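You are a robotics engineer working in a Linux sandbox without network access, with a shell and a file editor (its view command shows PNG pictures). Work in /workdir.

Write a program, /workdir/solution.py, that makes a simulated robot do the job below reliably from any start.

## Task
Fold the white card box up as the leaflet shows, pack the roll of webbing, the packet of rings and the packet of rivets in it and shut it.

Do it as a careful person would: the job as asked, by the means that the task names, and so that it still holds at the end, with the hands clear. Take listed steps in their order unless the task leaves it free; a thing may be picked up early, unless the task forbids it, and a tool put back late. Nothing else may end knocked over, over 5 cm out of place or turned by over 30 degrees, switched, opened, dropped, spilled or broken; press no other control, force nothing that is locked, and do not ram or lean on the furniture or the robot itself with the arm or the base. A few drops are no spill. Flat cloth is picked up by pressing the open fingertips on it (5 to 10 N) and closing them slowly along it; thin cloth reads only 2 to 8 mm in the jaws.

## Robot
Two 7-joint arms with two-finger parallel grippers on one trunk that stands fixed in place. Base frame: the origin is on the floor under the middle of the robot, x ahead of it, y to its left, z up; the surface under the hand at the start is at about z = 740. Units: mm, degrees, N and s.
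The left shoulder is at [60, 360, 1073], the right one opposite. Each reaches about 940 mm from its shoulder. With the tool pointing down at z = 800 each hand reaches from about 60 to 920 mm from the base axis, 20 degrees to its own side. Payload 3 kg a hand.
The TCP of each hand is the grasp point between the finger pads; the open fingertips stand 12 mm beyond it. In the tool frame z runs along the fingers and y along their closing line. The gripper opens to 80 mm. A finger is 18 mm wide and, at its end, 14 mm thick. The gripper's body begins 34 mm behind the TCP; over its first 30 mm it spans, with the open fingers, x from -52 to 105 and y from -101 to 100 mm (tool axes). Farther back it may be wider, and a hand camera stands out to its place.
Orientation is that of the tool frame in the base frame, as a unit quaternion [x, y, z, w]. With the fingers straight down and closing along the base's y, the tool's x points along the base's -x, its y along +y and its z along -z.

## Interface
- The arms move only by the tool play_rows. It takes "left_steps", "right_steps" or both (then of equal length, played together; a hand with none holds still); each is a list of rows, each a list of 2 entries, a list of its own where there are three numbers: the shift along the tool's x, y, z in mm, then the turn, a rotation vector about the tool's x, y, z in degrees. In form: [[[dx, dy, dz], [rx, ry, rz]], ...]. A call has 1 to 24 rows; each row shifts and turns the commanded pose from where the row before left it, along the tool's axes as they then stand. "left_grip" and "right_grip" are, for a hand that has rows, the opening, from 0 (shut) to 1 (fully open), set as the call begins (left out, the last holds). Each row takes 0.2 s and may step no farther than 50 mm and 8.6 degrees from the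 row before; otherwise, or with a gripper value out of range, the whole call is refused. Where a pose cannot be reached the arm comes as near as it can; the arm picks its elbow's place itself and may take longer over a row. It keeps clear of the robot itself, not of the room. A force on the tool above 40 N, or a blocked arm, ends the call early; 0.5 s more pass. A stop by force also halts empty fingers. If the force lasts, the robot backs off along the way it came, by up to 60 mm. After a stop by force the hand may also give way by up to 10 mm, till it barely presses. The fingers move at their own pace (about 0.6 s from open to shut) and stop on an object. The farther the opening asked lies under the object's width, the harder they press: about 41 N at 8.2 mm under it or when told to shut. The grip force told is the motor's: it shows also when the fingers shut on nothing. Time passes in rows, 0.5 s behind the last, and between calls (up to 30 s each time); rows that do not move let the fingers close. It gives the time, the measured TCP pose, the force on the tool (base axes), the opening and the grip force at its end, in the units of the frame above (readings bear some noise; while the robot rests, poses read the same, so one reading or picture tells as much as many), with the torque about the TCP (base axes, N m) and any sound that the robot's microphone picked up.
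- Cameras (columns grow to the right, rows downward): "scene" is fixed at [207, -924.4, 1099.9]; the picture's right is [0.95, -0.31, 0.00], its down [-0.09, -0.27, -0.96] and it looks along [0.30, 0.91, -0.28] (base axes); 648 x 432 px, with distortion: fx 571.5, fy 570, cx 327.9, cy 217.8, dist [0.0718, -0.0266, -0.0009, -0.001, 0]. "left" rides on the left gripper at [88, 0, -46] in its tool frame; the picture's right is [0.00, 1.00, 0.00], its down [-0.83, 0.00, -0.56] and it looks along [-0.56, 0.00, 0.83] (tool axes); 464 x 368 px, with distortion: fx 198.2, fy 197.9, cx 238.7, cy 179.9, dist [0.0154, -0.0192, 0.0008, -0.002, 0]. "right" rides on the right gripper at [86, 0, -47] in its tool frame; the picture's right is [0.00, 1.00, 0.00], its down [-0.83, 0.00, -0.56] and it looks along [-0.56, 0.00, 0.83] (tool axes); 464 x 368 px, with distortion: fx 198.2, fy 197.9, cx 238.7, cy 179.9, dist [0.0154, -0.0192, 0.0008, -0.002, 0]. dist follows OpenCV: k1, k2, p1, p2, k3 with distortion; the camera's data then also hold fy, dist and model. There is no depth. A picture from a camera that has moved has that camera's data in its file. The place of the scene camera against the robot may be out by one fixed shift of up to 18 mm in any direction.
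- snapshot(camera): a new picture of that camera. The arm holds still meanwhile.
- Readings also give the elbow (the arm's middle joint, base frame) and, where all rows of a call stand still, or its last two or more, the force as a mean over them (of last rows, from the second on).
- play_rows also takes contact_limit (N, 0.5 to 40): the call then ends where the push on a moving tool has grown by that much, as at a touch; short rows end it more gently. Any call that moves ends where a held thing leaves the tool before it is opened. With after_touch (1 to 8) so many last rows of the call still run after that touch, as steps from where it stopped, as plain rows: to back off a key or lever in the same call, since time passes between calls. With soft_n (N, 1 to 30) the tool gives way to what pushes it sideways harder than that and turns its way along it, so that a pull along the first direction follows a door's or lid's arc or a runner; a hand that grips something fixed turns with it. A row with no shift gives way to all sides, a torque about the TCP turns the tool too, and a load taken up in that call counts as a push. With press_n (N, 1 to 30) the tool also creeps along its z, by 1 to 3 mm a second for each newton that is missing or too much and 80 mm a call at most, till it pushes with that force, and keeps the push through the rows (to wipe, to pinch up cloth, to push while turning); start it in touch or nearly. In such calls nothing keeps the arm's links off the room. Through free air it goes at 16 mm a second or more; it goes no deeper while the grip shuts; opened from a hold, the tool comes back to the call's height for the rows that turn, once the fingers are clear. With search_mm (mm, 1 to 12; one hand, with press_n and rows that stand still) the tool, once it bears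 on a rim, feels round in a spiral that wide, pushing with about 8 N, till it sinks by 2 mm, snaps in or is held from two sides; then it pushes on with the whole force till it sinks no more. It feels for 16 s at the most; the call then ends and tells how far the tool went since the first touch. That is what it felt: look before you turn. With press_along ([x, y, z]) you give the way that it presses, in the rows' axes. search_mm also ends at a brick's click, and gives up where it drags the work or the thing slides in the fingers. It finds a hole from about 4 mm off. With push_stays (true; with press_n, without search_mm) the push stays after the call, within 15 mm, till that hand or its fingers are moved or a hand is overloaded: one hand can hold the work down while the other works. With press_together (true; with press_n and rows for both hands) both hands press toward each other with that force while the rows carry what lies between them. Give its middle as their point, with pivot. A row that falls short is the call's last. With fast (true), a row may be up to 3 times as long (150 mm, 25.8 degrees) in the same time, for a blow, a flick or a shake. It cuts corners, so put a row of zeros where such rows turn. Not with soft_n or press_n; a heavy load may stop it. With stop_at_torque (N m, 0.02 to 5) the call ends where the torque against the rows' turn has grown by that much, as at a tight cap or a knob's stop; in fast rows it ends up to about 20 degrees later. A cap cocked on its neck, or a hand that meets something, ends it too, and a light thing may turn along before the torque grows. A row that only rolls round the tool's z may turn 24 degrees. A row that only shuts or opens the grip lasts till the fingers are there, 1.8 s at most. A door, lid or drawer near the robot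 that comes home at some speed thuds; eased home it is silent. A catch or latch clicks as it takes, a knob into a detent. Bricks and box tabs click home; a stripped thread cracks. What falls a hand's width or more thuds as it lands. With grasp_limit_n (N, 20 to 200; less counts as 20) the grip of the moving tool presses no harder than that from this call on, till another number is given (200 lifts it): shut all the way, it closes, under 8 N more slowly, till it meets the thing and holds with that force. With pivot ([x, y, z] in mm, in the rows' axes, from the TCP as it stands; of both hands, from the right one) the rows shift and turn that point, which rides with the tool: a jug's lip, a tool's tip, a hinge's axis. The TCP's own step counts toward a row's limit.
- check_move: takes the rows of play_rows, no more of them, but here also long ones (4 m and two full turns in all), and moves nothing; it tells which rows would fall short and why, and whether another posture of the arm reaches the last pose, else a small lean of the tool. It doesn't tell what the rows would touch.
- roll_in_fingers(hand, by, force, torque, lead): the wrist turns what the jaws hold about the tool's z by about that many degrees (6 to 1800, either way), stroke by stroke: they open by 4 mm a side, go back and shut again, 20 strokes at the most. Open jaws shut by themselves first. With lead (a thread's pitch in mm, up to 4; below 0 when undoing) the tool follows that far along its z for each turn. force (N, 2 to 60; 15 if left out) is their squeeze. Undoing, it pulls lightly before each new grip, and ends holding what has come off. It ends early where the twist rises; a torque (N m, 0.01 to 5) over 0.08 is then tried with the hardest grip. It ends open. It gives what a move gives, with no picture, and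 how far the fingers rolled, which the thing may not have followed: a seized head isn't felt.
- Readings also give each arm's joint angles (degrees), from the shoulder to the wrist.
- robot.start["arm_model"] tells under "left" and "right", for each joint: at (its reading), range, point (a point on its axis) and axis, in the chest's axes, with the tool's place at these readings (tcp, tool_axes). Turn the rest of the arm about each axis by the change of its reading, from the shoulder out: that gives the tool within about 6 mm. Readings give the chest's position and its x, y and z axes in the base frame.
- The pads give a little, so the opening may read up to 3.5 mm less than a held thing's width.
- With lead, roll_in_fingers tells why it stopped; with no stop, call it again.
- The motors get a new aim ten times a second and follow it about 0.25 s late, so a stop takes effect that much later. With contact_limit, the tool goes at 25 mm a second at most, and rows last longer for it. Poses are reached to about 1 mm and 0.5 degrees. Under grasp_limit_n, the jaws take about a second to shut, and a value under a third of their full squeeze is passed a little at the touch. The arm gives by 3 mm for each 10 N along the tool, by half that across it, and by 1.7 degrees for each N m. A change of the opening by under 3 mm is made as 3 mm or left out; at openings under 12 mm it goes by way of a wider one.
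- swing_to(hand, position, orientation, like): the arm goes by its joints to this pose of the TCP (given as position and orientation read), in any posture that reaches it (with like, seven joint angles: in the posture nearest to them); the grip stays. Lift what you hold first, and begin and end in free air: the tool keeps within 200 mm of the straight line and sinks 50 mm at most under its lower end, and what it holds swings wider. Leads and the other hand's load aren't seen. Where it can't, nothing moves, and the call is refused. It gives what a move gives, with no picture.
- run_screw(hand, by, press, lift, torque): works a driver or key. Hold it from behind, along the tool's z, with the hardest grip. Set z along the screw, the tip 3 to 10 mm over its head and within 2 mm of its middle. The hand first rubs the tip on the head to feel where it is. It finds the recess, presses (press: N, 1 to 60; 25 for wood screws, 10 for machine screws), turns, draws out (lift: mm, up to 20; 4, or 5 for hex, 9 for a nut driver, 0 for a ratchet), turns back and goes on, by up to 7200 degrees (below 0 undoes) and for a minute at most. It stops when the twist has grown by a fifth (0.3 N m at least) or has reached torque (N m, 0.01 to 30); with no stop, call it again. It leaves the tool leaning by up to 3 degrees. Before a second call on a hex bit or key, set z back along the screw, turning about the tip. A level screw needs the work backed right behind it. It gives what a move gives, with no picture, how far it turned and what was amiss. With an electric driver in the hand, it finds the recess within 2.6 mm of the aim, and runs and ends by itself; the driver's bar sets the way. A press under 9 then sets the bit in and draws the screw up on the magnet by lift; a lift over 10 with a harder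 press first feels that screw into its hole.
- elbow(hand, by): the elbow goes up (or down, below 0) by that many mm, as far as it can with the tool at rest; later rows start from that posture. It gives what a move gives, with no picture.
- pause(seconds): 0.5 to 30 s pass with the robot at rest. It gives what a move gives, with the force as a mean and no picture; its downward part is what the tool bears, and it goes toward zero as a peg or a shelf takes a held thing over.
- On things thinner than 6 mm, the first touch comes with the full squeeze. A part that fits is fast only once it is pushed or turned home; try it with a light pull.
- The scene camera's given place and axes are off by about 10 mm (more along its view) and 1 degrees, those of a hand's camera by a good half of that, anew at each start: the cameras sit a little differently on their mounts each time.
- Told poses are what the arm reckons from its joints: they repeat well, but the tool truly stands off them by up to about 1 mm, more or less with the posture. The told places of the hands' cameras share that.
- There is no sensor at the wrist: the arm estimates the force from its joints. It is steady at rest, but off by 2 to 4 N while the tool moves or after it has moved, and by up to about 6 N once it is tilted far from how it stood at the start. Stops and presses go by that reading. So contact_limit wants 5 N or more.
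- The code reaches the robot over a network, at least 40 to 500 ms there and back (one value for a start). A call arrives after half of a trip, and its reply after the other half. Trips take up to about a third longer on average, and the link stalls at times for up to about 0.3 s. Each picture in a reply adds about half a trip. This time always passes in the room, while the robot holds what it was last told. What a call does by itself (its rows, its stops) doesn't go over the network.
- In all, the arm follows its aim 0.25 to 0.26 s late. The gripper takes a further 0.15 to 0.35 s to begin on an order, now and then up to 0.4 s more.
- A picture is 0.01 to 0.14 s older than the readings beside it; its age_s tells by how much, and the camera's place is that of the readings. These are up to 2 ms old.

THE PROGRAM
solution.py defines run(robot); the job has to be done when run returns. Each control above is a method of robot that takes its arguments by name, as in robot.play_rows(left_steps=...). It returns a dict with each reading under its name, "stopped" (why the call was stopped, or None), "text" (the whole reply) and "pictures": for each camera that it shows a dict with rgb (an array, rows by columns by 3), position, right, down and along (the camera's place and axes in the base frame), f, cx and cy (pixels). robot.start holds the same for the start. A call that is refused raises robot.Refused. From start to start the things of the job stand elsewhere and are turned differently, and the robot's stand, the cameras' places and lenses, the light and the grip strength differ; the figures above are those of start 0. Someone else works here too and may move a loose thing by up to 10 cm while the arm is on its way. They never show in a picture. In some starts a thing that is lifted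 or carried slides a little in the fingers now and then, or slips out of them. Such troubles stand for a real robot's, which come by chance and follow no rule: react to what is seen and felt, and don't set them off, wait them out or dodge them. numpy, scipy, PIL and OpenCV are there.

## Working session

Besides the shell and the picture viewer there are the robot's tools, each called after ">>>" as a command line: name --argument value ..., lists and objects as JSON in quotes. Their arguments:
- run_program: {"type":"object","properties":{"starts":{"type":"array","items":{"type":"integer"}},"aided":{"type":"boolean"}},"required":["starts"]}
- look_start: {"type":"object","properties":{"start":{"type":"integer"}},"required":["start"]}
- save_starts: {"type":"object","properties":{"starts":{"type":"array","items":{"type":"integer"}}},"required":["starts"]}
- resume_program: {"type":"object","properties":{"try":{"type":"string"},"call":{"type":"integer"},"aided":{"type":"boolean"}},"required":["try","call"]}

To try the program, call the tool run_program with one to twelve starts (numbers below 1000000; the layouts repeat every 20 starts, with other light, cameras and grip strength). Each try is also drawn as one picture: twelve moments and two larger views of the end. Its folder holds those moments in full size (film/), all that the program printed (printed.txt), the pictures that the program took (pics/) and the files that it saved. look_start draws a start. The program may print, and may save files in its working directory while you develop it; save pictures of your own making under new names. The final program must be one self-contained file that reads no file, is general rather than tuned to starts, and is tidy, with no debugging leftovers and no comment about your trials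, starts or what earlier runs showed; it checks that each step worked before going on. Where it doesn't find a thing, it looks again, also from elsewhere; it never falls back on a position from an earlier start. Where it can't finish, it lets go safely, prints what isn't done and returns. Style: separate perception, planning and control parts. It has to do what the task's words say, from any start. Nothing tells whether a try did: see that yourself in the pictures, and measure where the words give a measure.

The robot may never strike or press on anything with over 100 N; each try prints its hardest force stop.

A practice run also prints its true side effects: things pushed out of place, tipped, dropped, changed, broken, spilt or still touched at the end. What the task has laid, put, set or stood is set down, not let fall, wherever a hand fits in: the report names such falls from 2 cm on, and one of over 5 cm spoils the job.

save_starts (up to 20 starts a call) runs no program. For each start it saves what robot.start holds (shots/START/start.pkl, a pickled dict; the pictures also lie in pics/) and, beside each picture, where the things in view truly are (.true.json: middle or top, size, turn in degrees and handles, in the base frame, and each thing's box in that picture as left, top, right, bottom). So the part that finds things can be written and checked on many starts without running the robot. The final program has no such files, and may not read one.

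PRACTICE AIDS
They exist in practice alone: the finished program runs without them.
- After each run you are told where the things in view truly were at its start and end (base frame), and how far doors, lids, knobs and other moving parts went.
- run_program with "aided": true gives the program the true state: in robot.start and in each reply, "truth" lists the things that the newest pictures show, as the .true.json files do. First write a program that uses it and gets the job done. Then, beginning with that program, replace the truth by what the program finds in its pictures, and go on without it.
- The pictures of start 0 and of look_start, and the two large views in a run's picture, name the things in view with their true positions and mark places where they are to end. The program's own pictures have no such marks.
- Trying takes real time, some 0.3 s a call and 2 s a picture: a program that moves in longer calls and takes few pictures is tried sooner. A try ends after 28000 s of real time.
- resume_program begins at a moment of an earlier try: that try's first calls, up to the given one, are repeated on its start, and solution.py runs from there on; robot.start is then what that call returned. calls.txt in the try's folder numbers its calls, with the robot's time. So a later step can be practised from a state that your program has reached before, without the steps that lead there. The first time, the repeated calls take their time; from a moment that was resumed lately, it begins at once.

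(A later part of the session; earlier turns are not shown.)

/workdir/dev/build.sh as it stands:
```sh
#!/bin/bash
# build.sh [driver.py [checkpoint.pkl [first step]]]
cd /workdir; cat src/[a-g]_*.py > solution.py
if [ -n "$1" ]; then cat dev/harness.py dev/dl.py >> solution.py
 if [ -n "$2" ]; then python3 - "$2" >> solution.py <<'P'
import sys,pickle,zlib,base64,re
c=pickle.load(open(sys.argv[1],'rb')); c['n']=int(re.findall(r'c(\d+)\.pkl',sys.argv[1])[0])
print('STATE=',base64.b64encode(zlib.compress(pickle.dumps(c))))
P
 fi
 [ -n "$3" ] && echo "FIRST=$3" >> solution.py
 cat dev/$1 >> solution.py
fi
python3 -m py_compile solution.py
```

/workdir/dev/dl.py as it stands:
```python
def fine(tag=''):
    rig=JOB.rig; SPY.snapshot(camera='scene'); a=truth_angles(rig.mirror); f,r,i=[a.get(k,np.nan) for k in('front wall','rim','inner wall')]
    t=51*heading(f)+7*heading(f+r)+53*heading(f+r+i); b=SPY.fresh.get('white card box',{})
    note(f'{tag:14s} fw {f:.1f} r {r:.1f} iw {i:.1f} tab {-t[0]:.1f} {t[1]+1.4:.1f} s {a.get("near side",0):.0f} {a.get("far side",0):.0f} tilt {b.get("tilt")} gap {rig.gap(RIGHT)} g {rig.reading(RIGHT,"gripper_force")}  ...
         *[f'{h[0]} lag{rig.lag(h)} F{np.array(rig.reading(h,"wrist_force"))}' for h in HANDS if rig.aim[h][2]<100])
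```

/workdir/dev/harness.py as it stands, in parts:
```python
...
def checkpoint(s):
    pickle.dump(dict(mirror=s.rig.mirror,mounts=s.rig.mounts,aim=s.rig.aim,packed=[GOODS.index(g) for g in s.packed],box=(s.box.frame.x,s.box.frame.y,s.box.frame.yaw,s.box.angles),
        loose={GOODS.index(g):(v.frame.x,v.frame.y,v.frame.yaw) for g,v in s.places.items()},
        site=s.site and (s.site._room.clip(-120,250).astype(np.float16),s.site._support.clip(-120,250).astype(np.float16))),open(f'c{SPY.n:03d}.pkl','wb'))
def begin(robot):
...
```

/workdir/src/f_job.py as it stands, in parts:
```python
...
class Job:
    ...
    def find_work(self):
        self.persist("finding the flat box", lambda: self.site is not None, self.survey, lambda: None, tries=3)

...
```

>>> resume_program --try "084_start5" --call 176 --aided true

```text
start 5: the program ran to its end; ended at 484 s after 37 calls; force stops 0; side effects: set box back is still touched; picture: runs/085_start5/film.png
truly, at the start (base frame, mm): white card box middle [440.0, -10.0, 741.0], turned 12.0 degrees; roll of webbing middle [361.0, -285.0, 750.0], turned 133.0 degrees; white card box inside top [440.0, -9.0, 743.0], turned 12.0 degrees; packet of rings middle [471.0, -335.0, 750.0], turned -102.0 degrees; packet of rivets middle [576.0, 431.0, 750.0], turned 141.0 degrees; white card box right back ear middle [531.0, 124.0, 741.0], turned to 0.0 degrees (shut 90.0, open 0.0); leaflet middle [742.0, 150.0, 873.0], turned -101.0 degrees; white card box inner wall middle [476.0, -176.0, 741.0], turned to -0.0 degrees (shut 90.0, open 0.0); white card box right lid wing middle [497.0, 230.0, 741.0], turned to 0.0 degrees (shut 90.0, open 0.0); white card box back wall middle [416.0, 99.0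, 741.0], turned to -0.0 degrees (shut 90.0, open 0.0); white card box right side middle [555.0, 15.0, 741.0], turned to 0.0 degrees (shut 90.0, open 0.0); white card box wall top middle [470.0, -148.0, 741.0], turned to -0.0 degrees (shut 90.0, open 0.0); white card box lid middle [393.0, 204.0, 741.0], turned to 0.0 degrees (shut 90.0, open 0.0); white card box right front ear middle [579.0, -95.0, 741.0], turned to -0.0 degrees (shut 90.0, open 0.0); white card box front wall middle [464.0, -120.0, 741.0], turned to -0.0 degrees (shut 90.0, open 0.0); stapler arm middle [850.0, -381.0, 781.0], turned to -0.0 degrees (shut 0.0, open 9.0)
truly, at the end (base frame, mm): white card box middle [353.0, -119.0, 741.0], turned -6.0 degrees; roll of webbing middle [406.0, -439.0, 750.0], turned 133.0 degrees; white card box inside top [353.0, -117.0, 743.0], turned -6.0 degrees; packet of rings middle [508.0, -377.0, 750.0], turned -102.0 degrees; packet of rivets middle [576.0, 431.0, 750.0], turned 141.0 degrees; white card box back wall middle [365.0, -7.0, 741.0], turned to -0.0 degrees (shut 90.0, open 0.0); white card box front wall middle [341.0, -230.0, 747.0], turned to 11.7 degrees (shut 90.0, open 0.0); white card box right front ear middle [407.0, -211.0, 769.0], turned to 84.1 degrees (shut 90.0, open 0.0); white card box wall top middle [338.0, -258.0, 753.0], turned to 1.5 degrees (shut 90.0, open 0.0); white card box left front ear middle [281.0, -198.0, 768.0], turned to 83.8 degrees (shut 90.0, open 0.0); white card box right back ear middle [426.0, -40.0, 768.0], turned to 84.3 degrees (shut 90.0, open 0.0); white card box left back ear middle [299.0, -26.0, 768.0], turned to 82.7 degrees (shut 90.0, open 0.0); white card box inner wall middle [336.0, -272.0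, 776.0], turned to 50.2 degrees (shut 90.0, open 0.0); white card box lid middle [377.0, 99.0, 742.0], turned to 0.4 degrees (shut 90.0, open 0.0); white card box right side middle [445.0, -129.0, 767.0], turned to 86.9 degrees (shut 90.0, open 0.0); white card box left side middle [261.0, -109.0, 767.0], turned to 88.2 degrees (shut 90.0, open 0.0)
truly, parts that move: white card box right back ear turns from 90 (shut) to 0 (open) degrees: 0 at the start, -53.9 to 161.8 on the way, 84.3 at the end; white card box inner wall turns from 90 (shut) to 0 (open) degrees: -0 at the start, -0 to 58.9 on the way, 50.2 at the end; white card box right lid wing turns from 90 (shut) to 0 (open) degrees: 0 at the start, 0 to 0.1 on the way, 0.1 at the end; white card box back wall turns from 90 (shut) to 0 (open) degrees: -0 at the start, -0.2 to 2.4 on the way, -0 at the end; white card box right side turns from 90 (shut) to 0 (open) degrees: 0 at the start, 0 to 153.3 on the way, 86.9 at the end; white card box wall top turns from 90 (shut) to 0 (open) degrees: -0 at the start, -0.7 to 12.6 on the way, 1.5 at the end; white card box lid turns from 90 (shut) to 0 (open) degrees: 0 at the start, -0.1 to 0.4 on the way, 0.4 at the end; white card box right front ear turns from 90 (shut) to 0 (open) degrees: -0 at the start, -46.8 to 161.4 on the way, 84.1 at the end
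```

```bash
cd /workdir && cat runs/085_start5/trace.txt | sed 's/  */ /g' | cut -c1-200; cat runs/085_start5/log.txt | cut -c1-200; cat runs/085_start5/printed.txt
```

```text
177 play_rows rest/travel | l p[421 360 210] q[ 3 -21 -3 161 -2 40 1] e[ 23 366 657] | r p[ 420 -361 212] q[ 0 -22 0 161 0 41 -1] e[ 20 -359 657]
178 play_rows approach/travel | l p[366 -5 108] q[ 38 11 12 146 17 16 -62] e[161 260 627] | r p[ 420 -360 212] q[ 0 -22 0 161 0 41 0] e[ 19 -359 657]
180 play_rows bear_down/travel | l p[366 -5 21] q[ 38 27 13 142 20 4 -67] e[219 213 578] | r p[ 420 -360 212] q[ 0 -22 0 161 0 41 0] e[ 19 -359 657]
181 play_rows bear_down/work | l p[366 -5 16] q[ 38 28 13 142 20 4 -67] e[222 212 575] | r p[ 420 -360 212] q[ 0 -22 0 161 0 41 0] e[ 19 -359 657]
182 play_rows take_stand/travel | l p[366 -5 16] q[ 38 28 13 142 20 4 -67] e[222 212 575] | r p[ 333 -308 21] q[-131 -18 164 164 79 2 -40] e[ 192 -245 609]
183 play_rows bite/work | l p[366 -5 16] q[ 38 28 13 142 20 4 -67] e[222 212 575] | r p[ 333 -308 15] q[-124 -21 158 162 87 5 -46] e[ 190 -226 601]
184 play_rows roll_front/bite | l p[366 -5 16] q[ 38 28 13 142 20 4 -67] e[222 212 575] | r p[ 331 -330 16] q[-117 -23 148 162 92 9 -53] e[ 185 -213 596]
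185 play_rows skim/work | l p[366 -5 16] q[ 38 28 13 142 20 4 -67] e[222 212 575] | r p[ 330 -328 13] q[-110 -26 142 162 93 13 -53] e[ 174 -193 589]
186 play_rows bite/work | l p[366 -4 16] q[ 38 28 13 142 20 4 -68] e[222 212 575] | r p[ 331 -324 14] q[-109 -26 142 162 92 12 -50] e[ 171 -192 590]
187 play_rows roll_front/bite | l p[366 -2 16] q[ 38 28 13 142 20 4 -68] e[222 212 575] | r p[ 334 -293 58] q[-82 -14 116 170 59 12 -18] e[ 119 -240 631]
188 play_rows bite/work | l p[366 -2 16] q[ 38 28 13 142 20 4 -67] e[222 212 575] | r p[ 330 -333 71] q[-67 -11 92 174 49 11 -18] e[ 112 -272 643]
189 play_rows roll_front | l p[366 -2 16] q[ 38 28 13 142 20 4 -67] e[222 212 575] | r p[ 328 -364 82] q[-60 -16 76 174 52 21 -29] e[ 95 -262 643]
190 play_rows roll_front | l p[366 -3 16] q[ 38 28 13 142 20 4 -67] e[222 212 575] | r p[ 327 -364 15] q[-134 -20 155 162 97 8 -69] e[ 211 -255 603]
191 play_rows roll_front/work | l p[367 -3 16] q[ 38 28 13 142 20 4 -67] e[222 212 575] | r p[ 333 -309 72] q[-64 -10 92 172 56 12 -21] e[ 109 -271 644]
192 play_rows roll_front/work | l p[367 -3 16] q[ 38 28 13 142 20 4 -67] e[222 212 575] | r p[ 341 -231 82] q[-54 -18 95 167 59 21 -10] e[ 65 -227 631]
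193 play_rows roll_front/work | l p[367 -3 16] q[ 38 28 13 142 20 4 -67] e[222 212 575] | r p[ 343 -216 61] q[-71 -20 115 164 67 19 -14] e[ 85 -205 619]
195 play_rows latch/work | l p[367 -3 16] q[ 38 28 13 142 20 4 -67] e[222 212 575] | r p[ 344 -208 59] q[-71 -21 117 162 68 20 -13] e[ 83 -198 616]
196 play_rows latch/work | l p[367 -3 16] q[ 38 28 13 142 20 4 -67] e[222 212 575] | r p[ 344 -204 56] q[-72 -22 119 162 69 20 -14] e[ 83 -192 612]
197 play_rows latch/work | l p[367 -3 16] q[ 38 28 13 142 20 4 -67] e[222 212 575] | r p[ 344 -198 53] q[-73 -23 120 161 70 21 -14] e[ 82 -187 609]
198 play_rows latch/work | l p[367 -3 16] q[ 38 28 13 142 20 4 -67] e[222 212 575] | r p[ 345 -196 50] q[-81 -19 128 161 65 17 -11] e[ 102 -200 615]
199 play_rows latch/work | l p[367 -3 16] q[ 38 28 13 142 20 4 -67] e[222 212 575] | r p[ 344 -198 46] q[-85 -19 130 161 66 16 -12] e[ 108 -200 614]
200 play_rows latch/work | l p[367 -3 16] q[ 38 28 13 142 20 4 -67] e[222 212 575] | r p[ 344 -201 44] q[-86 -20 131 161 68 16 -13] e[ 110 -198 612]
201 play_rows latch/work | l p[367 -3 16] q[ 38 28 13 142 20 4 -67] e[222 212 575] | r p[ 344 -202 42] q[-86 -20 132 160 69 16 -14] e[ 111 -195 610]
202 play_rows press_rim/work | l p[367 -3 16] q[ 38 28 13 142 20 4 -67] e[222 212 575] | r p[ 344 -202 42] q[-86 -20 132 160 69 16 -14] e[ 111 -195 610]
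203 play_rows press_rim/work | l p[367 -3 16] q[ 38 28 13 142 20 4 -67] e[222 212 575] | r p[ 345 -201 27] q[-119 -17 163 161 59 6 -9] e[ 164 -225 611]
204 play_rows press_rim/work | l p[367 -3 16] q[ 38 28 13 142 20 4 -67] e[222 212 575] | r p[ 344 -200 26] q[-119 -17 163 161 60 6 -9] e[ 164 -224 611]
205 play_rows press_rim/work | l p[366 -3 16] q[ 38 28 13 142 20 4 -67] e[222 212 575] | r p[ 344 -200 26] q[-119 -17 163 161 60 6 -9] e[ 164 -224 611]
206 play_rows press_rim/work | l p[366 -3 16] q[ 38 28 13 142 20 4 -67] e[222 212 575] | r p[ 344 -200 26] q[-119 -17 163 161 60 6 -9] e[ 164 -224 611]
207 play_rows press_rim/work | l p[366 -3 16] q[ 38 28 13 142 20 4 -67] e[222 212 575] | r p[ 344 -200 26] q[-119 -17 163 161 60 6 -9] e[ 164 -224 611]
208 play_rows press_rim/work | l p[366 -3 16] q[ 38 28 13 142 20 4 -67] e[222 212 575] | r p[ 344 -200 26] q[-119 -17 163 161 60 6 -9] e[ 164 -224 611]
209 play_rows press_rim/work | l p[366 -3 16] q[ 38 28 13 142 20 4 -67] e[222 212 575] | r p[ 344 -200 26] q[-119 -17 163 161 60 6 -9] e[ 164 -224 611]
210 play_rows press_rim/work | l p[366 -3 16] q[ 38 28 13 142 20 4 -67] e[222 212 575] | r p[ 344 -200 26] q[-119 -17 163 161 60 6 -9] e[ 164 -224 611]
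212 play_rows press_rim/work | l p[367 -3 16] q[ 38 28 13 142 20 4 -67] e[222 212 575] | r p[ 346 -199 34] q[-112 -16 155 161 58 8 -7] e[ 152 -225 616]
213 play_rows roll_front/work | l p[367 -3 16] q[ 38 28 13 142 20 4 -67] e[222 212 575] | r p[ 346 -199 35] q[-112 -16 155 161 57 8 -7] e[ 151 -225 616]
[179] approach 0.66 [-0.3 -0.7  0. ] 0.1
[186] bite inner wall dz -0.05 z 0.9 then 1.5 resisted 4.8
[187]    left 2.9
[194] rolled         fw 11.7 r 1.5 iw 50.3 tab -80.4 60.8 s 88 87 tilt 0 gap 56.2 g 0.0 clicks 0 l lag[3.1 1.3 7.3] F[-0.8  2.5 21.7] r lag[-0.3 -1.   1.1] F[ 0.7  0.6 -1.8]
[211] latch 19.0     fw 11.7 r 1.5 iw 50.2 tab -80.5 60.7 s 88 87 tilt 0 gap 8.3 g 0.0 clicks 0 l lag[3.  1.1 7.3] F[-0.8  2.  21.4] r lag[ 4.   2.2 21.5] F[-0.6  0.6 -0.6]
```

```bash
cd /workdir
cat > dev/d4.py <<'EOF'
PEEK=0
def run(robot):
    j=begin(robot); j.find_work(); checkpoint(j)
EOF
bash dev/build.sh d4.py
```

```text
(no output)
```

>>> run_program --starts '[0,1,2,3,8,9,10,11,12,14,15,16]' --aided true

```text
start 0: the program ran to its end; ended at 43 s after 20 calls; force stops 0; side effects: none; picture: runs/086_start0/film.png
truly, at the start (base frame, mm): white card box middle [493.0, -49.0, 741.0], turned 0.0 degrees; roll of webbing middle [401.0, -391.0, 750.0], turned 9.0 degrees; white card box inside top [493.0, -48.0, 743.0], turned 0.0 degrees; packet of rings middle [683.0, -334.0, 750.0], turned 109.0 degrees; packet of rivets middle [546.0, 404.0, 750.0], turned -165.0 degrees; white card box lid middle [493.0, 170.0, 741.0], turned to 0.0 degrees (shut 90.0, open 0.0); white card box back wall middle [493.0, 63.0, 741.0], turned to -0.0 degrees (shut 90.0, open 0.0); white card box right lid wing middle [600.0, 173.0, 741.0], turned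 to 0.0 degrees (shut 90.0, open 0.0); white card box right back ear middle [610.0, 62.0, 741.0], turned to 0.0 degrees (shut 90.0, open 0.0); white card box left lid wing middle [386.0, 173.0, 741.0], turned to 0.0 degrees (shut 90.0, open 0.0); white card box lid flap middle [494.0, 272.0, 741.0], turned to 0.0 degrees (shut 90.0, open 0.0); white card box left back ear middle [376.0, 63.0, 741.0], turned to 0.0 degrees (shut 90.0, open 0.0); white card box inner wall middle [492.0, -219.0, 741.0], turned to -0.0 degrees (shut 90.0, open 0.0); white card box right side middle [610.0, -50.0, 741.0], turned to 0.0 degrees (shut 90.0, open 0.0); white card box wall top middle [492.0, -191.0, 741.0], turned to -0.0 degrees (shut 90.0, open 0.0); white card box front wall middle [493.0, -162.0, 741.0], turned to -0.0 degrees (shut 90.0, open 0.0)
truly, at the end (base frame, mm): white card box middle [493.0, -49.0, 741.0], turned 0.0 degrees; roll of webbing middle [401.0, -391.0, 750.0], turned 9.0 degrees; white card box inside top [493.0, -48.0, 743.0], turned 0.0 degrees; packet of rings middle [683.0, -334.0, 750.0], turned 109.0 degrees; packet of rivets middle [546.0, 404.0, 750.0], turned -165.0 degrees; axle pin middle [460.0, -670.0, 766.0], turned -90.0 degrees; white card box lid flap middle [494.0, 272.0, 741.0], turned to 0.0 degrees (shut 90.0, open 0.0); suitcase wheel middle [550.0, -645.0, 746.0], turned -90.0 degrees; white card box inner wall middle [492.0, -219.0, 741.0], turned to -0.0 degrees (shut 90.0, open 0.0); suitcase wheel middle [645.0, -645.0, 746.0], turned -90.0 degrees; white card box wall top middle [492.0, -191.0, 741.0], turned to -0.0 degrees (shut 90.0, open 0.0); white card box lid middle [493.0, 170.0, 741.0], turned to 0.0 degrees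 (shut 90.0, open 0.0); white card box left lid wing middle [386.0, 173.0, 741.0], turned to 0.0 degrees (shut 90.0, open 0.0)
truly, parts that move: white card box lid turns from 90 (shut) to 0 (open) degrees: 0 at the start, 0 to 0 on the way, 0 at the end; white card box back wall turns from 90 (shut) to 0 (open) degrees: -0 at the start, -0 to -0 on the way, -0 at the end; white card box right lid wing turns from 90 (shut) to 0 (open) degrees: 0 at the start, 0 to 0 on the way, 0 at the end; white card box right back ear turns from 90 (shut) to 0 (open) degrees: 0 at the start, 0 to 0 on the way, 0 at the end; white card box left lid wing turns from 90 (shut) to 0 (open) degrees: 0 at the start, 0 to 0 on the way, 0 at the end; white card box lid flap turns from 90 (shut) to 0 (open) degrees: 0 at the start, 0 to 0 on the way, 0 at the end; white card box left back ear turns from 90 (shut) to 0 (open) degrees: 0 at the start, 0 to 0 on the way, 0 at the end; white card box inner wall turns from 90 (shut) to 0 (open) degrees: -0 at the start, -0 to -0 on the way, -0 at the end

start 1: the program ran to its end; ended at 40 s after 20 calls; force stops 0; side effects: none; picture: runs/086_start1/film.png
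truly, at the start (base frame, mm): white card box middle [481.0, -182.0, 741.0], turned 4.0 degrees; roll of webbing middle [531.0, -434.0, 750.0], turned -3.0 degrees; white card box inside top [481.0, -180.0, 743.0], turned 4.0 degrees; packet of rings middle [301.0, -443.0, 750.0], turned 101.0 degrees; packet of rivets middle [322.0, 281.0, 750.0], turned 104.0 degrees; white card box lid middle [465.0, 37.0, 741.0], turned to 0.0 degrees (shut 90.0, open 0.0); white card box back wall middle [473.0, -70.0, 741.0], turned to -0.0 degrees (shut 90.0, open 0.0); white card box right lid wing middle [571.0, 48.0, 741.0], turned to 0.0 degrees (shut 90.0, open 0.0); white card box right back ear middle [590.0, -62.0, 741.0], turned to 0.0 degrees (shut 90.0, open 0.0); white card box left lid wing middle [358.0, 32.0, 741.0], turned to 0.0 degrees (shut 90.0, open 0.0); white card box lid flap middle [458.0, 139.0, 741.0], turned to 0.0 degrees (shut 90.0, open 0.0); white card box left back ear middle [356.0, -79.0, 741.0], turned to 0.0 degrees (shut 90.0, open 0.0); leaflet middle [746.0, 41.0, 873.0], turned -93.0 degrees; white card box inner wall middle [494.0, -351.0, 741.0], turned to -0.0 degrees (shut 90.0, open 0.0); suitcase wheel middle [450.0, -745.0, 746.0], turned -90.0 degrees; axle pin middle [360.0, -770.0, 766.0], turned -90.0 degrees
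truly, at the end (base frame, mm): white card box middle [481.0, -182.0, 741.0], turned 4.0 degrees; roll of webbing middle [531.0, -434.0, 750.0], turned -3.0 degrees; white card box inside top [481.0, -180.0, 743.0], turned 4.0 degrees; packet of rings middle [301.0, -443.0, 750.0], turned 101.0 degrees; packet of rivets middle [322.0, 281.0, 750.0], turned 104.0 degrees; white card box inner wall middle [494.0, -351.0, 741.0], turned to -0.0 degrees (shut 90.0, open 0.0); white card box wall top middle [492.0, -323.0, 741.0], turned to -0.0 degrees (shut 90.0, open 0.0); white card box front wall middle [490.0, -294.0, 741.0], turned to -0.0 degrees (shut 90.0, open 0.0); white card box left front ear middle [373.0, -303.0, 741.0], turned to -0.0 degrees (shut 90.0, open 0.0); white card box right front ear middle [606.0, -286.0, 741.0], turned to -0.0 degrees (shut 90.0, open 0.0); suitcase wheel middle [450.0, -745.0, 746.0], turned -90.0 degrees; white card box left side middle [364.0, -191.0, 741.0], turned to 0.0 degrees (shut 90.0, open 0.0)
truly, parts that move: white card box lid turns from 90 (shut) to 0 (open) degrees: 0 at the start, 0 to 0 on the way, 0 at the end; white card box back wall turns from 90 (shut) to 0 (open) degrees: -0 at the start, -0 to -0 on the way, -0 at the end; white card box right lid wing turns from 90 (shut) to 0 (open) degrees: 0 at the start, 0 to 0 on the way, 0 at the end; white card box right back ear turns from 90 (shut) to 0 (open) degrees: 0 at the start, 0 to 0 on the way, 0 at the end; white card box left lid wing turns from 90 (shut) to 0 (open) degrees: 0 at the start, 0 to 0 on the way, 0 at the end; white card box lid flap turns from 90 (shut) to 0 (open) degrees: 0 at the start, 0 to 0 on the way, 0 at the end; white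 card box left back ear turns from 90 (shut) to 0 (open) degrees: 0 at the start, 0 to 0 on the way, 0 at the end; white card box inner wall turns from 90 (shut) to 0 (open) degrees: -0 at the start, -0 to -0 on the way, -0 at the end

start 2: the program ran to its end; ended at 36 s after 20 calls; force stops 0; side effects: none; picture: runs/086_start2/film.png
truly, at the start (base frame, mm): white card box middle [535.0, -139.0, 741.0], turned 12.0 degrees; roll of webbing middle [731.0, -374.0, 750.0], turned 117.0 degrees; white card box inside top [535.0, -137.0, 743.0], turned 12.0 degrees; packet of rings middle [555.0, -487.0, 750.0], turned -157.0 degrees; packet of rivets middle [637.0, 241.0, 750.0], turned -74.0 degrees; white card box right lid wing middle [595.0, 101.0, 741.0], turned to 0.0 degrees (shut 90.0, open 0.0); white card box left front ear middle [443.0, -273.0, 741.0], turned to -0.0 degrees (shut 90.0, open 0.0); white card box right back ear middle [627.0, -6.0, 741.0], turned to 0.0 degrees (shut 90.0, open 0.0); white card box lid middle [491.0, 76.0, 741.0], turned to 0.0 degrees (shut 90.0, open 0.0); white card box inner wall middle [569.0, -305.0, 741.0], turned to -0.0 degrees (shut 90.0, open 0.0); white card box wall top middle [564.0, -277.0, 741.0], turned to -0.0 degrees (shut 90.0, open 0.0); white card box lid flap middle [470.0, 176.0, 741.0], turned to 0.0 degrees (shut 90.0, open 0.0); white card box front wall middle [558.0, -249.0, 741.0], turned to -0.0 degrees (shut 90.0, open 0.0); white card box back wall middle [513.0, -29.0, 741.0], turned to -0.0 degrees (shut 90.0, open 0.0); white card box left side middle [420.0, -162.0, 741.0], turned to 0.0 degrees (shut 90.0, open 0.0); white card box left lid wing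 middle [386.0, 58.0, 741.0], turned to 0.0 degrees (shut 90.0, open 0.0)
truly, at the end (base frame, mm): white card box middle [535.0, -139.0, 741.0], turned 12.0 degrees; roll of webbing middle [731.0, -374.0, 750.0], turned 117.0 degrees; white card box inside top [535.0, -137.0, 743.0], turned 12.0 degrees; packet of rings middle [555.0, -487.0, 750.0], turned -157.0 degrees; packet of rivets middle [637.0, 241.0, 750.0], turned -74.0 degrees; white card box left front ear middle [443.0, -273.0, 741.0], turned to -0.0 degrees (shut 90.0, open 0.0); white card box inner wall middle [569.0, -305.0, 741.0], turned to -0.0 degrees (shut 90.0, open 0.0); white card box wall top middle [564.0, -277.0, 741.0], turned to -0.0 degrees (shut 90.0, open 0.0); white card box front wall middle [558.0, -249.0, 741.0], turned to -0.0 degrees (shut 90.0, open 0.0); white card box lid flap middle [470.0, 176.0, 741.0], turned to 0.0 degrees (shut 90.0, open 0.0); axle pin middle [460.0, -770.0, 766.0], turned -90.0 degrees
truly, parts that move: white card box right lid wing turns from 90 (shut) to 0 (open) degrees: 0 at the start, 0 to 0 on the way, 0 at the end; white card box left front ear turns from 90 (shut) to 0 (open) degrees: -0 at the start, -0 to -0 on the way, -0 at the end; white card box right back ear turns from 90 (shut) to 0 (open) degrees: 0 at the start, 0 to 0 on the way, 0 at the end; white card box lid turns from 90 (shut) to 0 (open) degrees: 0 at the start, 0 to 0 on the way, 0 at the end; white card box inner wall turns from 90 (shut) to 0 (open) degrees: -0 at the start, -0 to -0 on the way, -0 at the end; white card box wall top turns from 90 (shut) to 0 (open) degrees: -0 at the start, -0 to -0 on the way, -0 at the end; white card box lid flap turns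 from 90 (shut) to 0 (open) degrees: 0 at the start, 0 to 0 on the way, 0 at the end; white card box front wall turns from 90 (shut) to 0 (open) degrees: -0 at the start, -0 to -0 on the way, -0 at the end

start 3: the program ran to its end; ended at 39 s after 20 calls; force stops 0; side effects: none; picture: runs/086_start3/film.png
truly, at the start (base frame, mm): white card box middle [465.0, -39.0, 741.0], turned 13.0 degrees; roll of webbing middle [454.0, -477.0, 750.0], turned -52.0 degrees; white card box inside top [465.0, -37.0, 743.0], turned 13.0 degrees; packet of rings middle [567.0, -290.0, 750.0], turned -40.0 degrees; packet of rivets middle [556.0, 406.0, 750.0], turned -83.0 degrees; white card box right back ear middle [555.0, 96.0, 741.0], turned to 0.0 degrees (shut 90.0, open 0.0); white card box right lid wing middle [520.0, 202.0, 741.0], turned to 0.0 degrees (shut 90.0, open 0.0); white card box inner wall middle [503.0, -204.0, 741.0], turned to -0.0 degrees (shut 90.0, open 0.0); white card box wall top middle [497.0, -177.0, 741.0], turned to -0.0 degrees (shut 90.0, open 0.0); white card box back wall middle [440.0, 70.0, 741.0], turned to -0.0 degrees (shut 90.0, open 0.0); white card box lid middle [416.0, 175.0, 741.0], turned to -0.0 degrees (shut 90.0, open 0.0); white card box left front ear middle [377.0, -175.0, 741.0], turned to -0.0 degrees (shut 90.0, open 0.0); white card box right side middle [580.0, -13.0, 741.0], turned to 0.0 degrees (shut 90.0, open 0.0); white card box front wall middle [491.0, -149.0, 741.0], turned to -0.0 degrees (shut 90.0, open 0.0); white card box lid flap middle [394.0, 274.0, 741.0], turned to 0.0 degrees (shut 90.0, open 0.0); white card box right front ear middle [605.0, -123.0, 741.0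], turned to -0.0 degrees (shut 90.0, open 0.0)
truly, at the end (base frame, mm): white card box middle [465.0, -39.0, 741.0], turned 13.0 degrees; roll of webbing middle [454.0, -477.0, 750.0], turned -52.0 degrees; white card box inside top [465.0, -37.0, 743.0], turned 13.0 degrees; packet of rings middle [567.0, -290.0, 750.0], turned -40.0 degrees; packet of rivets middle [556.0, 406.0, 750.0], turned -83.0 degrees; axle pin middle [460.0, -670.0, 766.0], turned -90.0 degrees; white card box lid flap middle [394.0, 274.0, 741.0], turned to 0.0 degrees (shut 90.0, open 0.0); suitcase wheel middle [550.0, -645.0, 746.0], turned -90.0 degrees; white card box inner wall middle [503.0, -204.0, 741.0], turned to -0.0 degrees (shut 90.0, open 0.0); suitcase wheel middle [645.0, -645.0, 746.0], turned -90.0 degrees; white card box right lid wing middle [520.0, 202.0, 741.0], turned to 0.0 degrees (shut 90.0, open 0.0); white card box lid middle [416.0, 175.0, 741.0], turned to -0.0 degrees (shut 90.0, open 0.0); white card box wall top middle [497.0, -177.0, 741.0], turned to -0.0 degrees (shut 90.0, open 0.0)
truly, parts that move: white card box right back ear turns from 90 (shut) to 0 (open) degrees: 0 at the start, 0 to 0 on the way, 0 at the end; white card box right lid wing turns from 90 (shut) to 0 (open) degrees: 0 at the start, 0 to 0 on the way, 0 at the end; white card box inner wall turns from 90 (shut) to 0 (open) degrees: -0 at the start, -0 to -0 on the way, -0 at the end; white card box wall top turns from 90 (shut) to 0 (open) degrees: -0 at the start, -0 to -0 on the way, -0 at the end; white card box back wall turns from 90 (shut) to 0 (open) degrees: -0 at the start, -0 to -0 on the way, -0 at the end; white card box lid turns from 90 (shut) to 0 (open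) degrees: -0 at the start, -0 to -0 on the way, -0 at the end; white card box left front ear turns from 90 (shut) to 0 (open) degrees: -0 at the start, -0 to -0 on the way, -0 at the end; white card box right side turns from 90 (shut) to 0 (open) degrees: 0 at the start, 0 to 0 on the way, 0 at the end

start 8: the program ran to its end; ended at 35 s after 20 calls; force stops 0; side effects: none; picture: runs/086_start8/film.png
truly, at the start (base frame, mm): white card box middle [527.0, 5.0, 741.0], turned -19.0 degrees; roll of webbing middle [697.0, -321.0, 750.0], turned -58.0 degrees; white card box inside top [528.0, 7.0, 743.0], turned -19.0 degrees; packet of rings middle [611.0, -428.0, 750.0], turned -79.0 degrees; packet of rivets middle [595.0, 432.0, 750.0], turned 56.0 degrees; white card box inner wall middle [472.0, -155.0, 741.0], turned to -0.0 degrees (shut 90.0, open 0.0); white card box wall top middle [481.0, -128.0, 741.0], turned to -0.0 degrees (shut 90.0, open 0.0); white card box front wall middle [490.0, -101.0, 741.0], turned to -0.0 degrees (shut 90.0, open 0.0); white card box right front ear middle [601.0, -139.0, 741.0], turned to -0.0 degrees (shut 90.0, open 0.0); white card box left front ear middle [380.0, -63.0, 741.0], turned to -0.0 degrees (shut 90.0, open 0.0); white card box back wall middle [564.0, 111.0, 741.0], turned to -0.0 degrees (shut 90.0, open 0.0); white card box left back ear middle [454.0, 149.0, 741.0], turned to 0.0 degrees (shut 90.0, open 0.0); white card box lid middle [599.0, 212.0, 741.0], turned to 0.0 degrees (shut 90.0, open 0.0); white card box left lid wing middle [500.0, 251.0, 741.0], turned to 0.0 degrees (shut 90.0, open 0.0); white card box right side middle [638.0, -33.0, 741.0], turned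 to 0.0 degrees (shut 90.0, open 0.0); white card box left side middle [417.0, 44.0, 741.0], turned to 0.0 degrees (shut 90.0, open 0.0)
truly, at the end (base frame, mm): white card box middle [527.0, 5.0, 741.0], turned -19.0 degrees; roll of webbing middle [697.0, -321.0, 750.0], turned -58.0 degrees; white card box inside top [528.0, 7.0, 743.0], turned -19.0 degrees; packet of rings middle [611.0, -428.0, 750.0], turned -79.0 degrees; packet of rivets middle [595.0, 432.0, 750.0], turned 56.0 degrees; white card box left lid wing middle [500.0, 251.0, 741.0], turned to 0.0 degrees (shut 90.0, open 0.0); white card box lid flap middle [633.0, 309.0, 741.0], turned to 0.0 degrees (shut 90.0, open 0.0); axle pin middle [510.0, -720.0, 766.0], turned -90.0 degrees; suitcase wheel middle [600.0, -695.0, 746.0], turned -90.0 degrees; white card box lid middle [599.0, 212.0, 741.0], turned to 0.0 degrees (shut 90.0, open 0.0)
truly, parts that move: white card box inner wall turns from 90 (shut) to 0 (open) degrees: -0 at the start, -0 to -0 on the way, -0 at the end; white card box wall top turns from 90 (shut) to 0 (open) degrees: -0 at the start, -0 to -0 on the way, -0 at the end; white card box front wall turns from 90 (shut) to 0 (open) degrees: -0 at the start, -0 to -0 on the way, -0 at the end; white card box right front ear turns from 90 (shut) to 0 (open) degrees: -0 at the start, -0 to -0 on the way, -0 at the end; white card box left front ear turns from 90 (shut) to 0 (open) degrees: -0 at the start, -0 to -0 on the way, -0 at the end; white card box back wall turns from 90 (shut) to 0 (open) degrees: -0 at the start, -0 to -0 on the way, -0 at the end; white card box left back ear turns from 90 (shut) to 0 (open) degrees: 0 at the start, 0 to 0 on the way,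 0 at the end; white card box lid turns from 90 (shut) to 0 (open) degrees: 0 at the start, 0 to 0 on the way, 0 at the end

start 9: the program ran to its end; ended at 38 s after 20 calls; force stops 0; side effects: none; picture: runs/086_start9/film.png
truly, at the start (base frame, mm): white card box middle [450.0, -105.0, 741.0], turned 10.0 degrees; roll of webbing middle [370.0, -407.0, 750.0], turned -75.0 degrees; white card box inside top [450.0, -103.0, 743.0], turned 10.0 degrees; packet of rings middle [594.0, -337.0, 750.0], turned 15.0 degrees; packet of rivets middle [372.0, 300.0, 750.0], turned -141.0 degrees; leaflet middle [755.0, -32.0, 873.0], turned -102.0 degrees; white card box right back ear middle [547.0, 25.0, 741.0], turned to 0.0 degrees (shut 90.0, open 0.0); white card box right side middle [565.0, -85.0, 741.0], turned to 0.0 degrees (shut 90.0, open 0.0); white card box right lid wing middle [518.0, 133.0, 741.0], turned to 0.0 degrees (shut 90.0, open 0.0); white card box inner wall middle [478.0, -272.0, 741.0], turned to -0.0 degrees (shut 90.0, open 0.0); white card box wall top middle [474.0, -244.0, 741.0], turned to -0.0 degrees (shut 90.0, open 0.0); white card box back wall middle [431.0, 6.0, 741.0], turned to -0.0 degrees (shut 90.0, open 0.0); white card box front wall middle [469.0, -215.0, 741.0], turned to -0.0 degrees (shut 90.0, open 0.0); white card box left front ear middle [353.0, -235.0, 741.0], turned to -0.0 degrees (shut 90.0, open 0.0); white card box lid middle [413.0, 112.0, 741.0], turned to 0.0 degrees (shut 90.0, open 0.0); white card box right front ear middle [584.0, -196.0, 741.0], turned to -0.0 degrees (shut 90.0, open 0.0)
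truly, at the end (base frame, mm): white card box middle [450.0, -105.0, 741.0], turned 10.0 degrees; roll of webbing middle [370.0, -407.0, 750.0], turned -75.0 degrees; white card box inside top [450.0, -103.0, 743.0], turned 10.0 degrees; packet of rings middle [594.0, -337.0, 750.0], turned 15.0 degrees; packet of rivets middle [372.0, 300.0, 750.0], turned -141.0 degrees; white card box inner wall middle [478.0, -272.0, 741.0], turned to -0.0 degrees (shut 90.0, open 0.0); white card box wall top middle [474.0, -244.0, 741.0], turned to -0.0 degrees (shut 90.0, open 0.0); white card box left front ear middle [353.0, -235.0, 741.0], turned to -0.0 degrees (shut 90.0, open 0.0); white card box front wall middle [469.0, -215.0, 741.0], turned to -0.0 degrees (shut 90.0, open 0.0); white card box lid flap middle [396.0, 213.0, 741.0], turned to 0.0 degrees (shut 90.0, open 0.0); suitcase wheel middle [450.0, -745.0, 746.0], turned -90.0 degrees; suitcase wheel middle [545.0, -745.0, 746.0], turned -90.0 degrees
truly, parts that move: white card box right back ear turns from 90 (shut) to 0 (open) degrees: 0 at the start, 0 to 0 on the way, 0 at the end; white card box right side turns from 90 (shut) to 0 (open) degrees: 0 at the start, 0 to 0 on the way, 0 at the end; white card box right lid wing turns from 90 (shut) to 0 (open) degrees: 0 at the start, 0 to 0 on the way, 0 at the end; white card box inner wall turns from 90 (shut) to 0 (open) degrees: -0 at the start, -0 to -0 on the way, -0 at the end; white card box wall top turns from 90 (shut) to 0 (open) degrees: -0 at the start, -0 to -0 on the way, -0 at the end; white card box back wall turns from 90 (shut) to 0 (open) degrees: -0 at the start, -0 to -0 on the way, -0 at the end; white card box front wall turns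 from 90 (shut) to 0 (open) degrees: -0 at the start, -0 to -0 on the way, -0 at the end; white card box left front ear turns from 90 (shut) to 0 (open) degrees: -0 at the start, -0 to -0 on the way, -0 at the end

start 10: the program ran to its end; ended at 36 s after 20 calls; force stops 0; side effects: none; picture: runs/086_start10/film.png
truly, at the start (base frame, mm): white card box middle [459.0, -1.0, 741.0], turned -14.0 degrees; roll of webbing middle [361.0, -244.0, 750.0], turned 73.0 degrees; white card box inside top [460.0, 1.0, 743.0], turned -14.0 degrees; packet of rings middle [588.0, -314.0, 750.0], turned 98.0 degrees; packet of rivets middle [395.0, 379.0, 750.0], turned 104.0 degrees; white card box lid middle [513.0, 212.0, 741.0], turned to 0.0 degrees (shut 90.0, open 0.0); white card box lid flap middle [539.0, 311.0, 741.0], turned to 0.0 degrees (shut 90.0, open 0.0); white card box right lid wing middle [618.0, 188.0, 741.0], turned to 0.0 degrees (shut 90.0, open 0.0); white card box left lid wing middle [411.0, 241.0, 741.0], turned to 0.0 degrees (shut 90.0, open 0.0); white card box back wall middle [487.0, 108.0, 741.0], turned to -0.0 degrees (shut 90.0, open 0.0); white card box right back ear middle [600.0, 79.0, 741.0], turned to 0.0 degrees (shut 90.0, open 0.0); white card box right front ear middle [545.0, -139.0, 741.0], turned to -0.0 degrees (shut 90.0, open 0.0); white card box inner wall middle [417.0, -165.0, 741.0], turned to -0.0 degrees (shut 90.0, open 0.0); white card box wall top middle [424.0, -138.0, 741.0], turned to -0.0 degrees (shut 90.0, open 0.0); white card box front wall middle [431.0, -110.0, 741.0], turned to -0.0 degrees (shut 90.0, open 0.0); white card box left back ear middle [373.0, 136.0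, 741.0], turned to 0.0 degrees (shut 90.0, open 0.0)
truly, at the end (base frame, mm): white card box middle [459.0, -1.0, 741.0], turned -14.0 degrees; roll of webbing middle [361.0, -244.0, 750.0], turned 73.0 degrees; white card box inside top [460.0, 1.0, 743.0], turned -14.0 degrees; packet of rings middle [588.0, -314.0, 750.0], turned 98.0 degrees; packet of rivets middle [395.0, 379.0, 750.0], turned 104.0 degrees; white card box lid flap middle [539.0, 311.0, 741.0], turned to 0.0 degrees (shut 90.0, open 0.0); white card box left lid wing middle [411.0, 241.0, 741.0], turned to 0.0 degrees (shut 90.0, open 0.0); suitcase wheel middle [450.0, -695.0, 746.0], turned -90.0 degrees; suitcase wheel middle [545.0, -695.0, 746.0], turned -90.0 degrees; white card box lid middle [513.0, 212.0, 741.0], turned to 0.0 degrees (shut 90.0, open 0.0); axle pin middle [360.0, -720.0, 766.0], turned -90.0 degrees
truly, parts that move: white card box lid turns from 90 (shut) to 0 (open) degrees: 0 at the start, 0 to 0 on the way, 0 at the end; white card box lid flap turns from 90 (shut) to 0 (open) degrees: 0 at the start, 0 to 0 on the way, 0 at the end; white card box right lid wing turns from 90 (shut) to 0 (open) degrees: 0 at the start, 0 to 0 on the way, 0 at the end; white card box left lid wing turns from 90 (shut) to 0 (open) degrees: 0 at the start, 0 to 0 on the way, 0 at the end; white card box back wall turns from 90 (shut) to 0 (open) degrees: -0 at the start, -0 to -0 on the way, -0 at the end; white card box right back ear turns from 90 (shut) to 0 (open) degrees: 0 at the start, 0 to 0 on the way, 0 at the end; white card box right front ear turns from 90 (shut) to 0 (open) degrees: -0 at the start, -0 to -0 on the way, -0 at the end; white card box inner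 wall turns from 90 (shut) to 0 (open) degrees: -0 at the start, -0 to -0 on the way, -0 at the end

start 11: the program ran to its end; ended at 37 s after 20 calls; force stops 0; side effects: none; picture: runs/086_start11/film.png
truly, at the start (base frame, mm): white card box middle [478.0, -83.0, 741.0], turned 19.0 degrees; roll of webbing middle [444.0, -419.0, 750.0], turned 7.0 degrees; white card box inside top [477.0, -81.0, 743.0], turned 19.0 degrees; packet of rings middle [584.0, -396.0, 750.0], turned -68.0 degrees; packet of rivets middle [591.0, 401.0, 750.0], turned 33.0 degrees; leaflet middle [767.0, 61.0, 873.0], turned -92.0 degrees; white card box inner wall middle [533.0, -243.0, 741.0], turned to -0.0 degrees (shut 90.0, open 0.0); white card box right back ear middle [552.0, 61.0, 741.0], turned to 0.0 degrees (shut 90.0, open 0.0); white card box wall top middle [524.0, -216.0, 741.0], turned to -0.0 degrees (shut 90.0, open 0.0); white card box right lid wing middle [506.0, 162.0, 741.0], turned to 0.0 degrees (shut 90.0, open 0.0); white card box front wall middle [514.0, -189.0, 741.0], turned to -0.0 degrees (shut 90.0, open 0.0); white card box left front ear middle [404.0, -227.0, 741.0], turned to -0.0 degrees (shut 90.0, open 0.0); white card box right side middle [588.0, -45.0, 741.0], turned to 0.0 degrees (shut 90.0, open 0.0); white card box right front ear middle [625.0, -151.0, 741.0], turned to -0.0 degrees (shut 90.0, open 0.0); white card box back wall middle [441.0, 23.0, 741.0], turned to -0.0 degrees (shut 90.0, open 0.0); white card box lid middle [406.0, 124.0, 741.0], turned to 0.0 degrees (shut 90.0, open 0.0)
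truly, at the end (base frame, mm): white card box middle [478.0, -83.0, 741.0], turned 19.0 degrees; roll of webbing middle [444.0, -419.0, 750.0], turned 7.0 degrees; white card box inside top [477.0, -81.0, 743.0], turned 19.0 degrees; packet of rings middle [584.0, -396.0, 750.0], turned -68.0 degrees; packet of rivets middle [591.0, 401.0, 750.0], turned 33.0 degrees; suitcase wheel middle [500.0, -645.0, 746.0], turned -90.0 degrees; axle pin middle [410.0, -670.0, 766.0], turned -90.0 degrees; suitcase wheel middle [595.0, -645.0, 746.0], turned -90.0 degrees; white card box inner wall middle [533.0, -243.0, 741.0], turned to -0.0 degrees (shut 90.0, open 0.0); white card box left front ear middle [404.0, -227.0, 741.0], turned to -0.0 degrees (shut 90.0, open 0.0); white card box lid flap middle [372.0, 221.0, 741.0], turned to 0.0 degrees (shut 90.0, open 0.0); white card box wall top middle [524.0, -216.0, 741.0], turned to -0.0 degrees (shut 90.0, open 0.0); white card box front wall middle [514.0, -189.0, 741.0], turned to -0.0 degrees (shut 90.0, open 0.0)
truly, parts that move: white card box inner wall turns from 90 (shut) to 0 (open) degrees: -0 at the start, -0 to -0 on the way, -0 at the end; white card box right back ear turns from 90 (shut) to 0 (open) degrees: 0 at the start, 0 to 0 on the way, 0 at the end; white card box wall top turns from 90 (shut) to 0 (open) degrees: -0 at the start, -0 to -0 on the way, -0 at the end; white card box right lid wing turns from 90 (shut) to 0 (open) degrees: 0 at the start, 0 to 0 on the way, 0 at the end; white card box front wall turns from 90 (shut) to 0 (open) degrees: -0 at the start, -0 to -0 on the way, -0 at the end; white card box left front ear turns from 90 (shut) to 0 (open) degrees: -0 at the start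, -0 to -0 on the way, -0 at the end; white card box right side turns from 90 (shut) to 0 (open) degrees: 0 at the start, 0 to 0 on the way, 0 at the end; white card box right front ear turns from 90 (shut) to 0 (open) degrees: -0 at the start, -0 to -0 on the way, -0 at the end

start 12: the program ran to its end; ended at 37 s after 20 calls; force stops 0; side effects: none; picture: runs/086_start12/film.png
truly, at the start (base frame, mm): white card box middle [486.0, -74.0, 741.0], turned 26.0 degrees; roll of webbing middle [670.0, -333.0, 750.0], turned 132.0 degrees; white card box inside top [485.0, -72.0, 743.0], turned 26.0 degrees; packet of rings middle [516.0, -487.0, 750.0], turned 0.0 degrees; packet of rivets middle [563.0, 258.0, 750.0], turned 65.0 degrees; white card box right back ear middle [541.0, 78.0, 741.0], turned to 0.0 degrees (shut 90.0, open 0.0); white card box right side middle [591.0, -22.0, 741.0], turned to -0.0 degrees (shut 90.0, open 0.0); white card box back wall middle [436.0, 27.0, 741.0], turned to -0.0 degrees (shut 90.0, open 0.0); white card box left front ear middle [431.0, -226.0, 741.0], turned to -0.0 degrees (shut 90.0, open 0.0); white card box right lid wing middle [483.0, 173.0, 741.0], turned to 0.0 degrees (shut 90.0, open 0.0); white card box right front ear middle [641.0, -122.0, 741.0], turned to -0.0 degrees (shut 90.0, open 0.0); white card box inner wall middle [561.0, -226.0, 741.0], turned to -0.0 degrees (shut 90.0, open 0.0); white card box lid middle [388.0, 123.0, 741.0], turned to -0.0 degrees (shut 90.0, open 0.0); white card box wall top middle [549.0, -200.0, 741.0], turned to -0.0 degrees (shut 90.0, open 0.0); white card box front wall middle [536.0, -174.0, 741.0], turned to -0.0 degrees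 (shut 90.0, open 0.0); white card box left back ear middle [332.0, -26.0, 741.0], turned to 0.0 degrees (shut 90.0, open 0.0)
truly, at the end (base frame, mm): white card box middle [486.0, -74.0, 741.0], turned 26.0 degrees; roll of webbing middle [670.0, -333.0, 750.0], turned 132.0 degrees; white card box inside top [485.0, -72.0, 743.0], turned 26.0 degrees; packet of rings middle [516.0, -487.0, 750.0], turned 0.0 degrees; packet of rivets middle [563.0, 258.0, 750.0], turned 65.0 degrees; white card box left front ear middle [431.0, -226.0, 741.0], turned to -0.0 degrees (shut 90.0, open 0.0); white card box inner wall middle [561.0, -226.0, 741.0], turned to -0.0 degrees (shut 90.0, open 0.0); white card box lid flap middle [343.0, 215.0, 741.0], turned to 0.0 degrees (shut 90.0, open 0.0); white card box wall top middle [549.0, -200.0, 741.0], turned to -0.0 degrees (shut 90.0, open 0.0); white card box right lid wing middle [483.0, 173.0, 741.0], turned to 0.0 degrees (shut 90.0, open 0.0); axle pin middle [460.0, -770.0, 766.0], turned -90.0 degrees
truly, parts that move: white card box right back ear turns from 90 (shut) to 0 (open) degrees: 0 at the start, 0 to 0 on the way, 0 at the end; white card box right side turns from 90 (shut) to 0 (open) degrees: -0 at the start, -0 to -0 on the way, -0 at the end; white card box back wall turns from 90 (shut) to 0 (open) degrees: -0 at the start, -0 to -0 on the way, -0 at the end; white card box left front ear turns from 90 (shut) to 0 (open) degrees: -0 at the start, -0 to -0 on the way, -0 at the end; white card box right lid wing turns from 90 (shut) to 0 (open) degrees: 0 at the start, 0 to 0 on the way, 0 at the end; white card box right front ear turns from 90 (shut) to 0 (open) degrees: -0 at the start,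 -0 to -0 on the way, -0 at the end; white card box inner wall turns from 90 (shut) to 0 (open) degrees: -0 at the start, -0 to -0 on the way, -0 at the end; white card box lid turns from 90 (shut) to 0 (open) degrees: -0 at the start, -0 to -0 on the way, -0 at the end

start 14: the program ran to its end; ended at 38 s after 20 calls; force stops 0; side effects: none; picture: runs/086_start14/film.png
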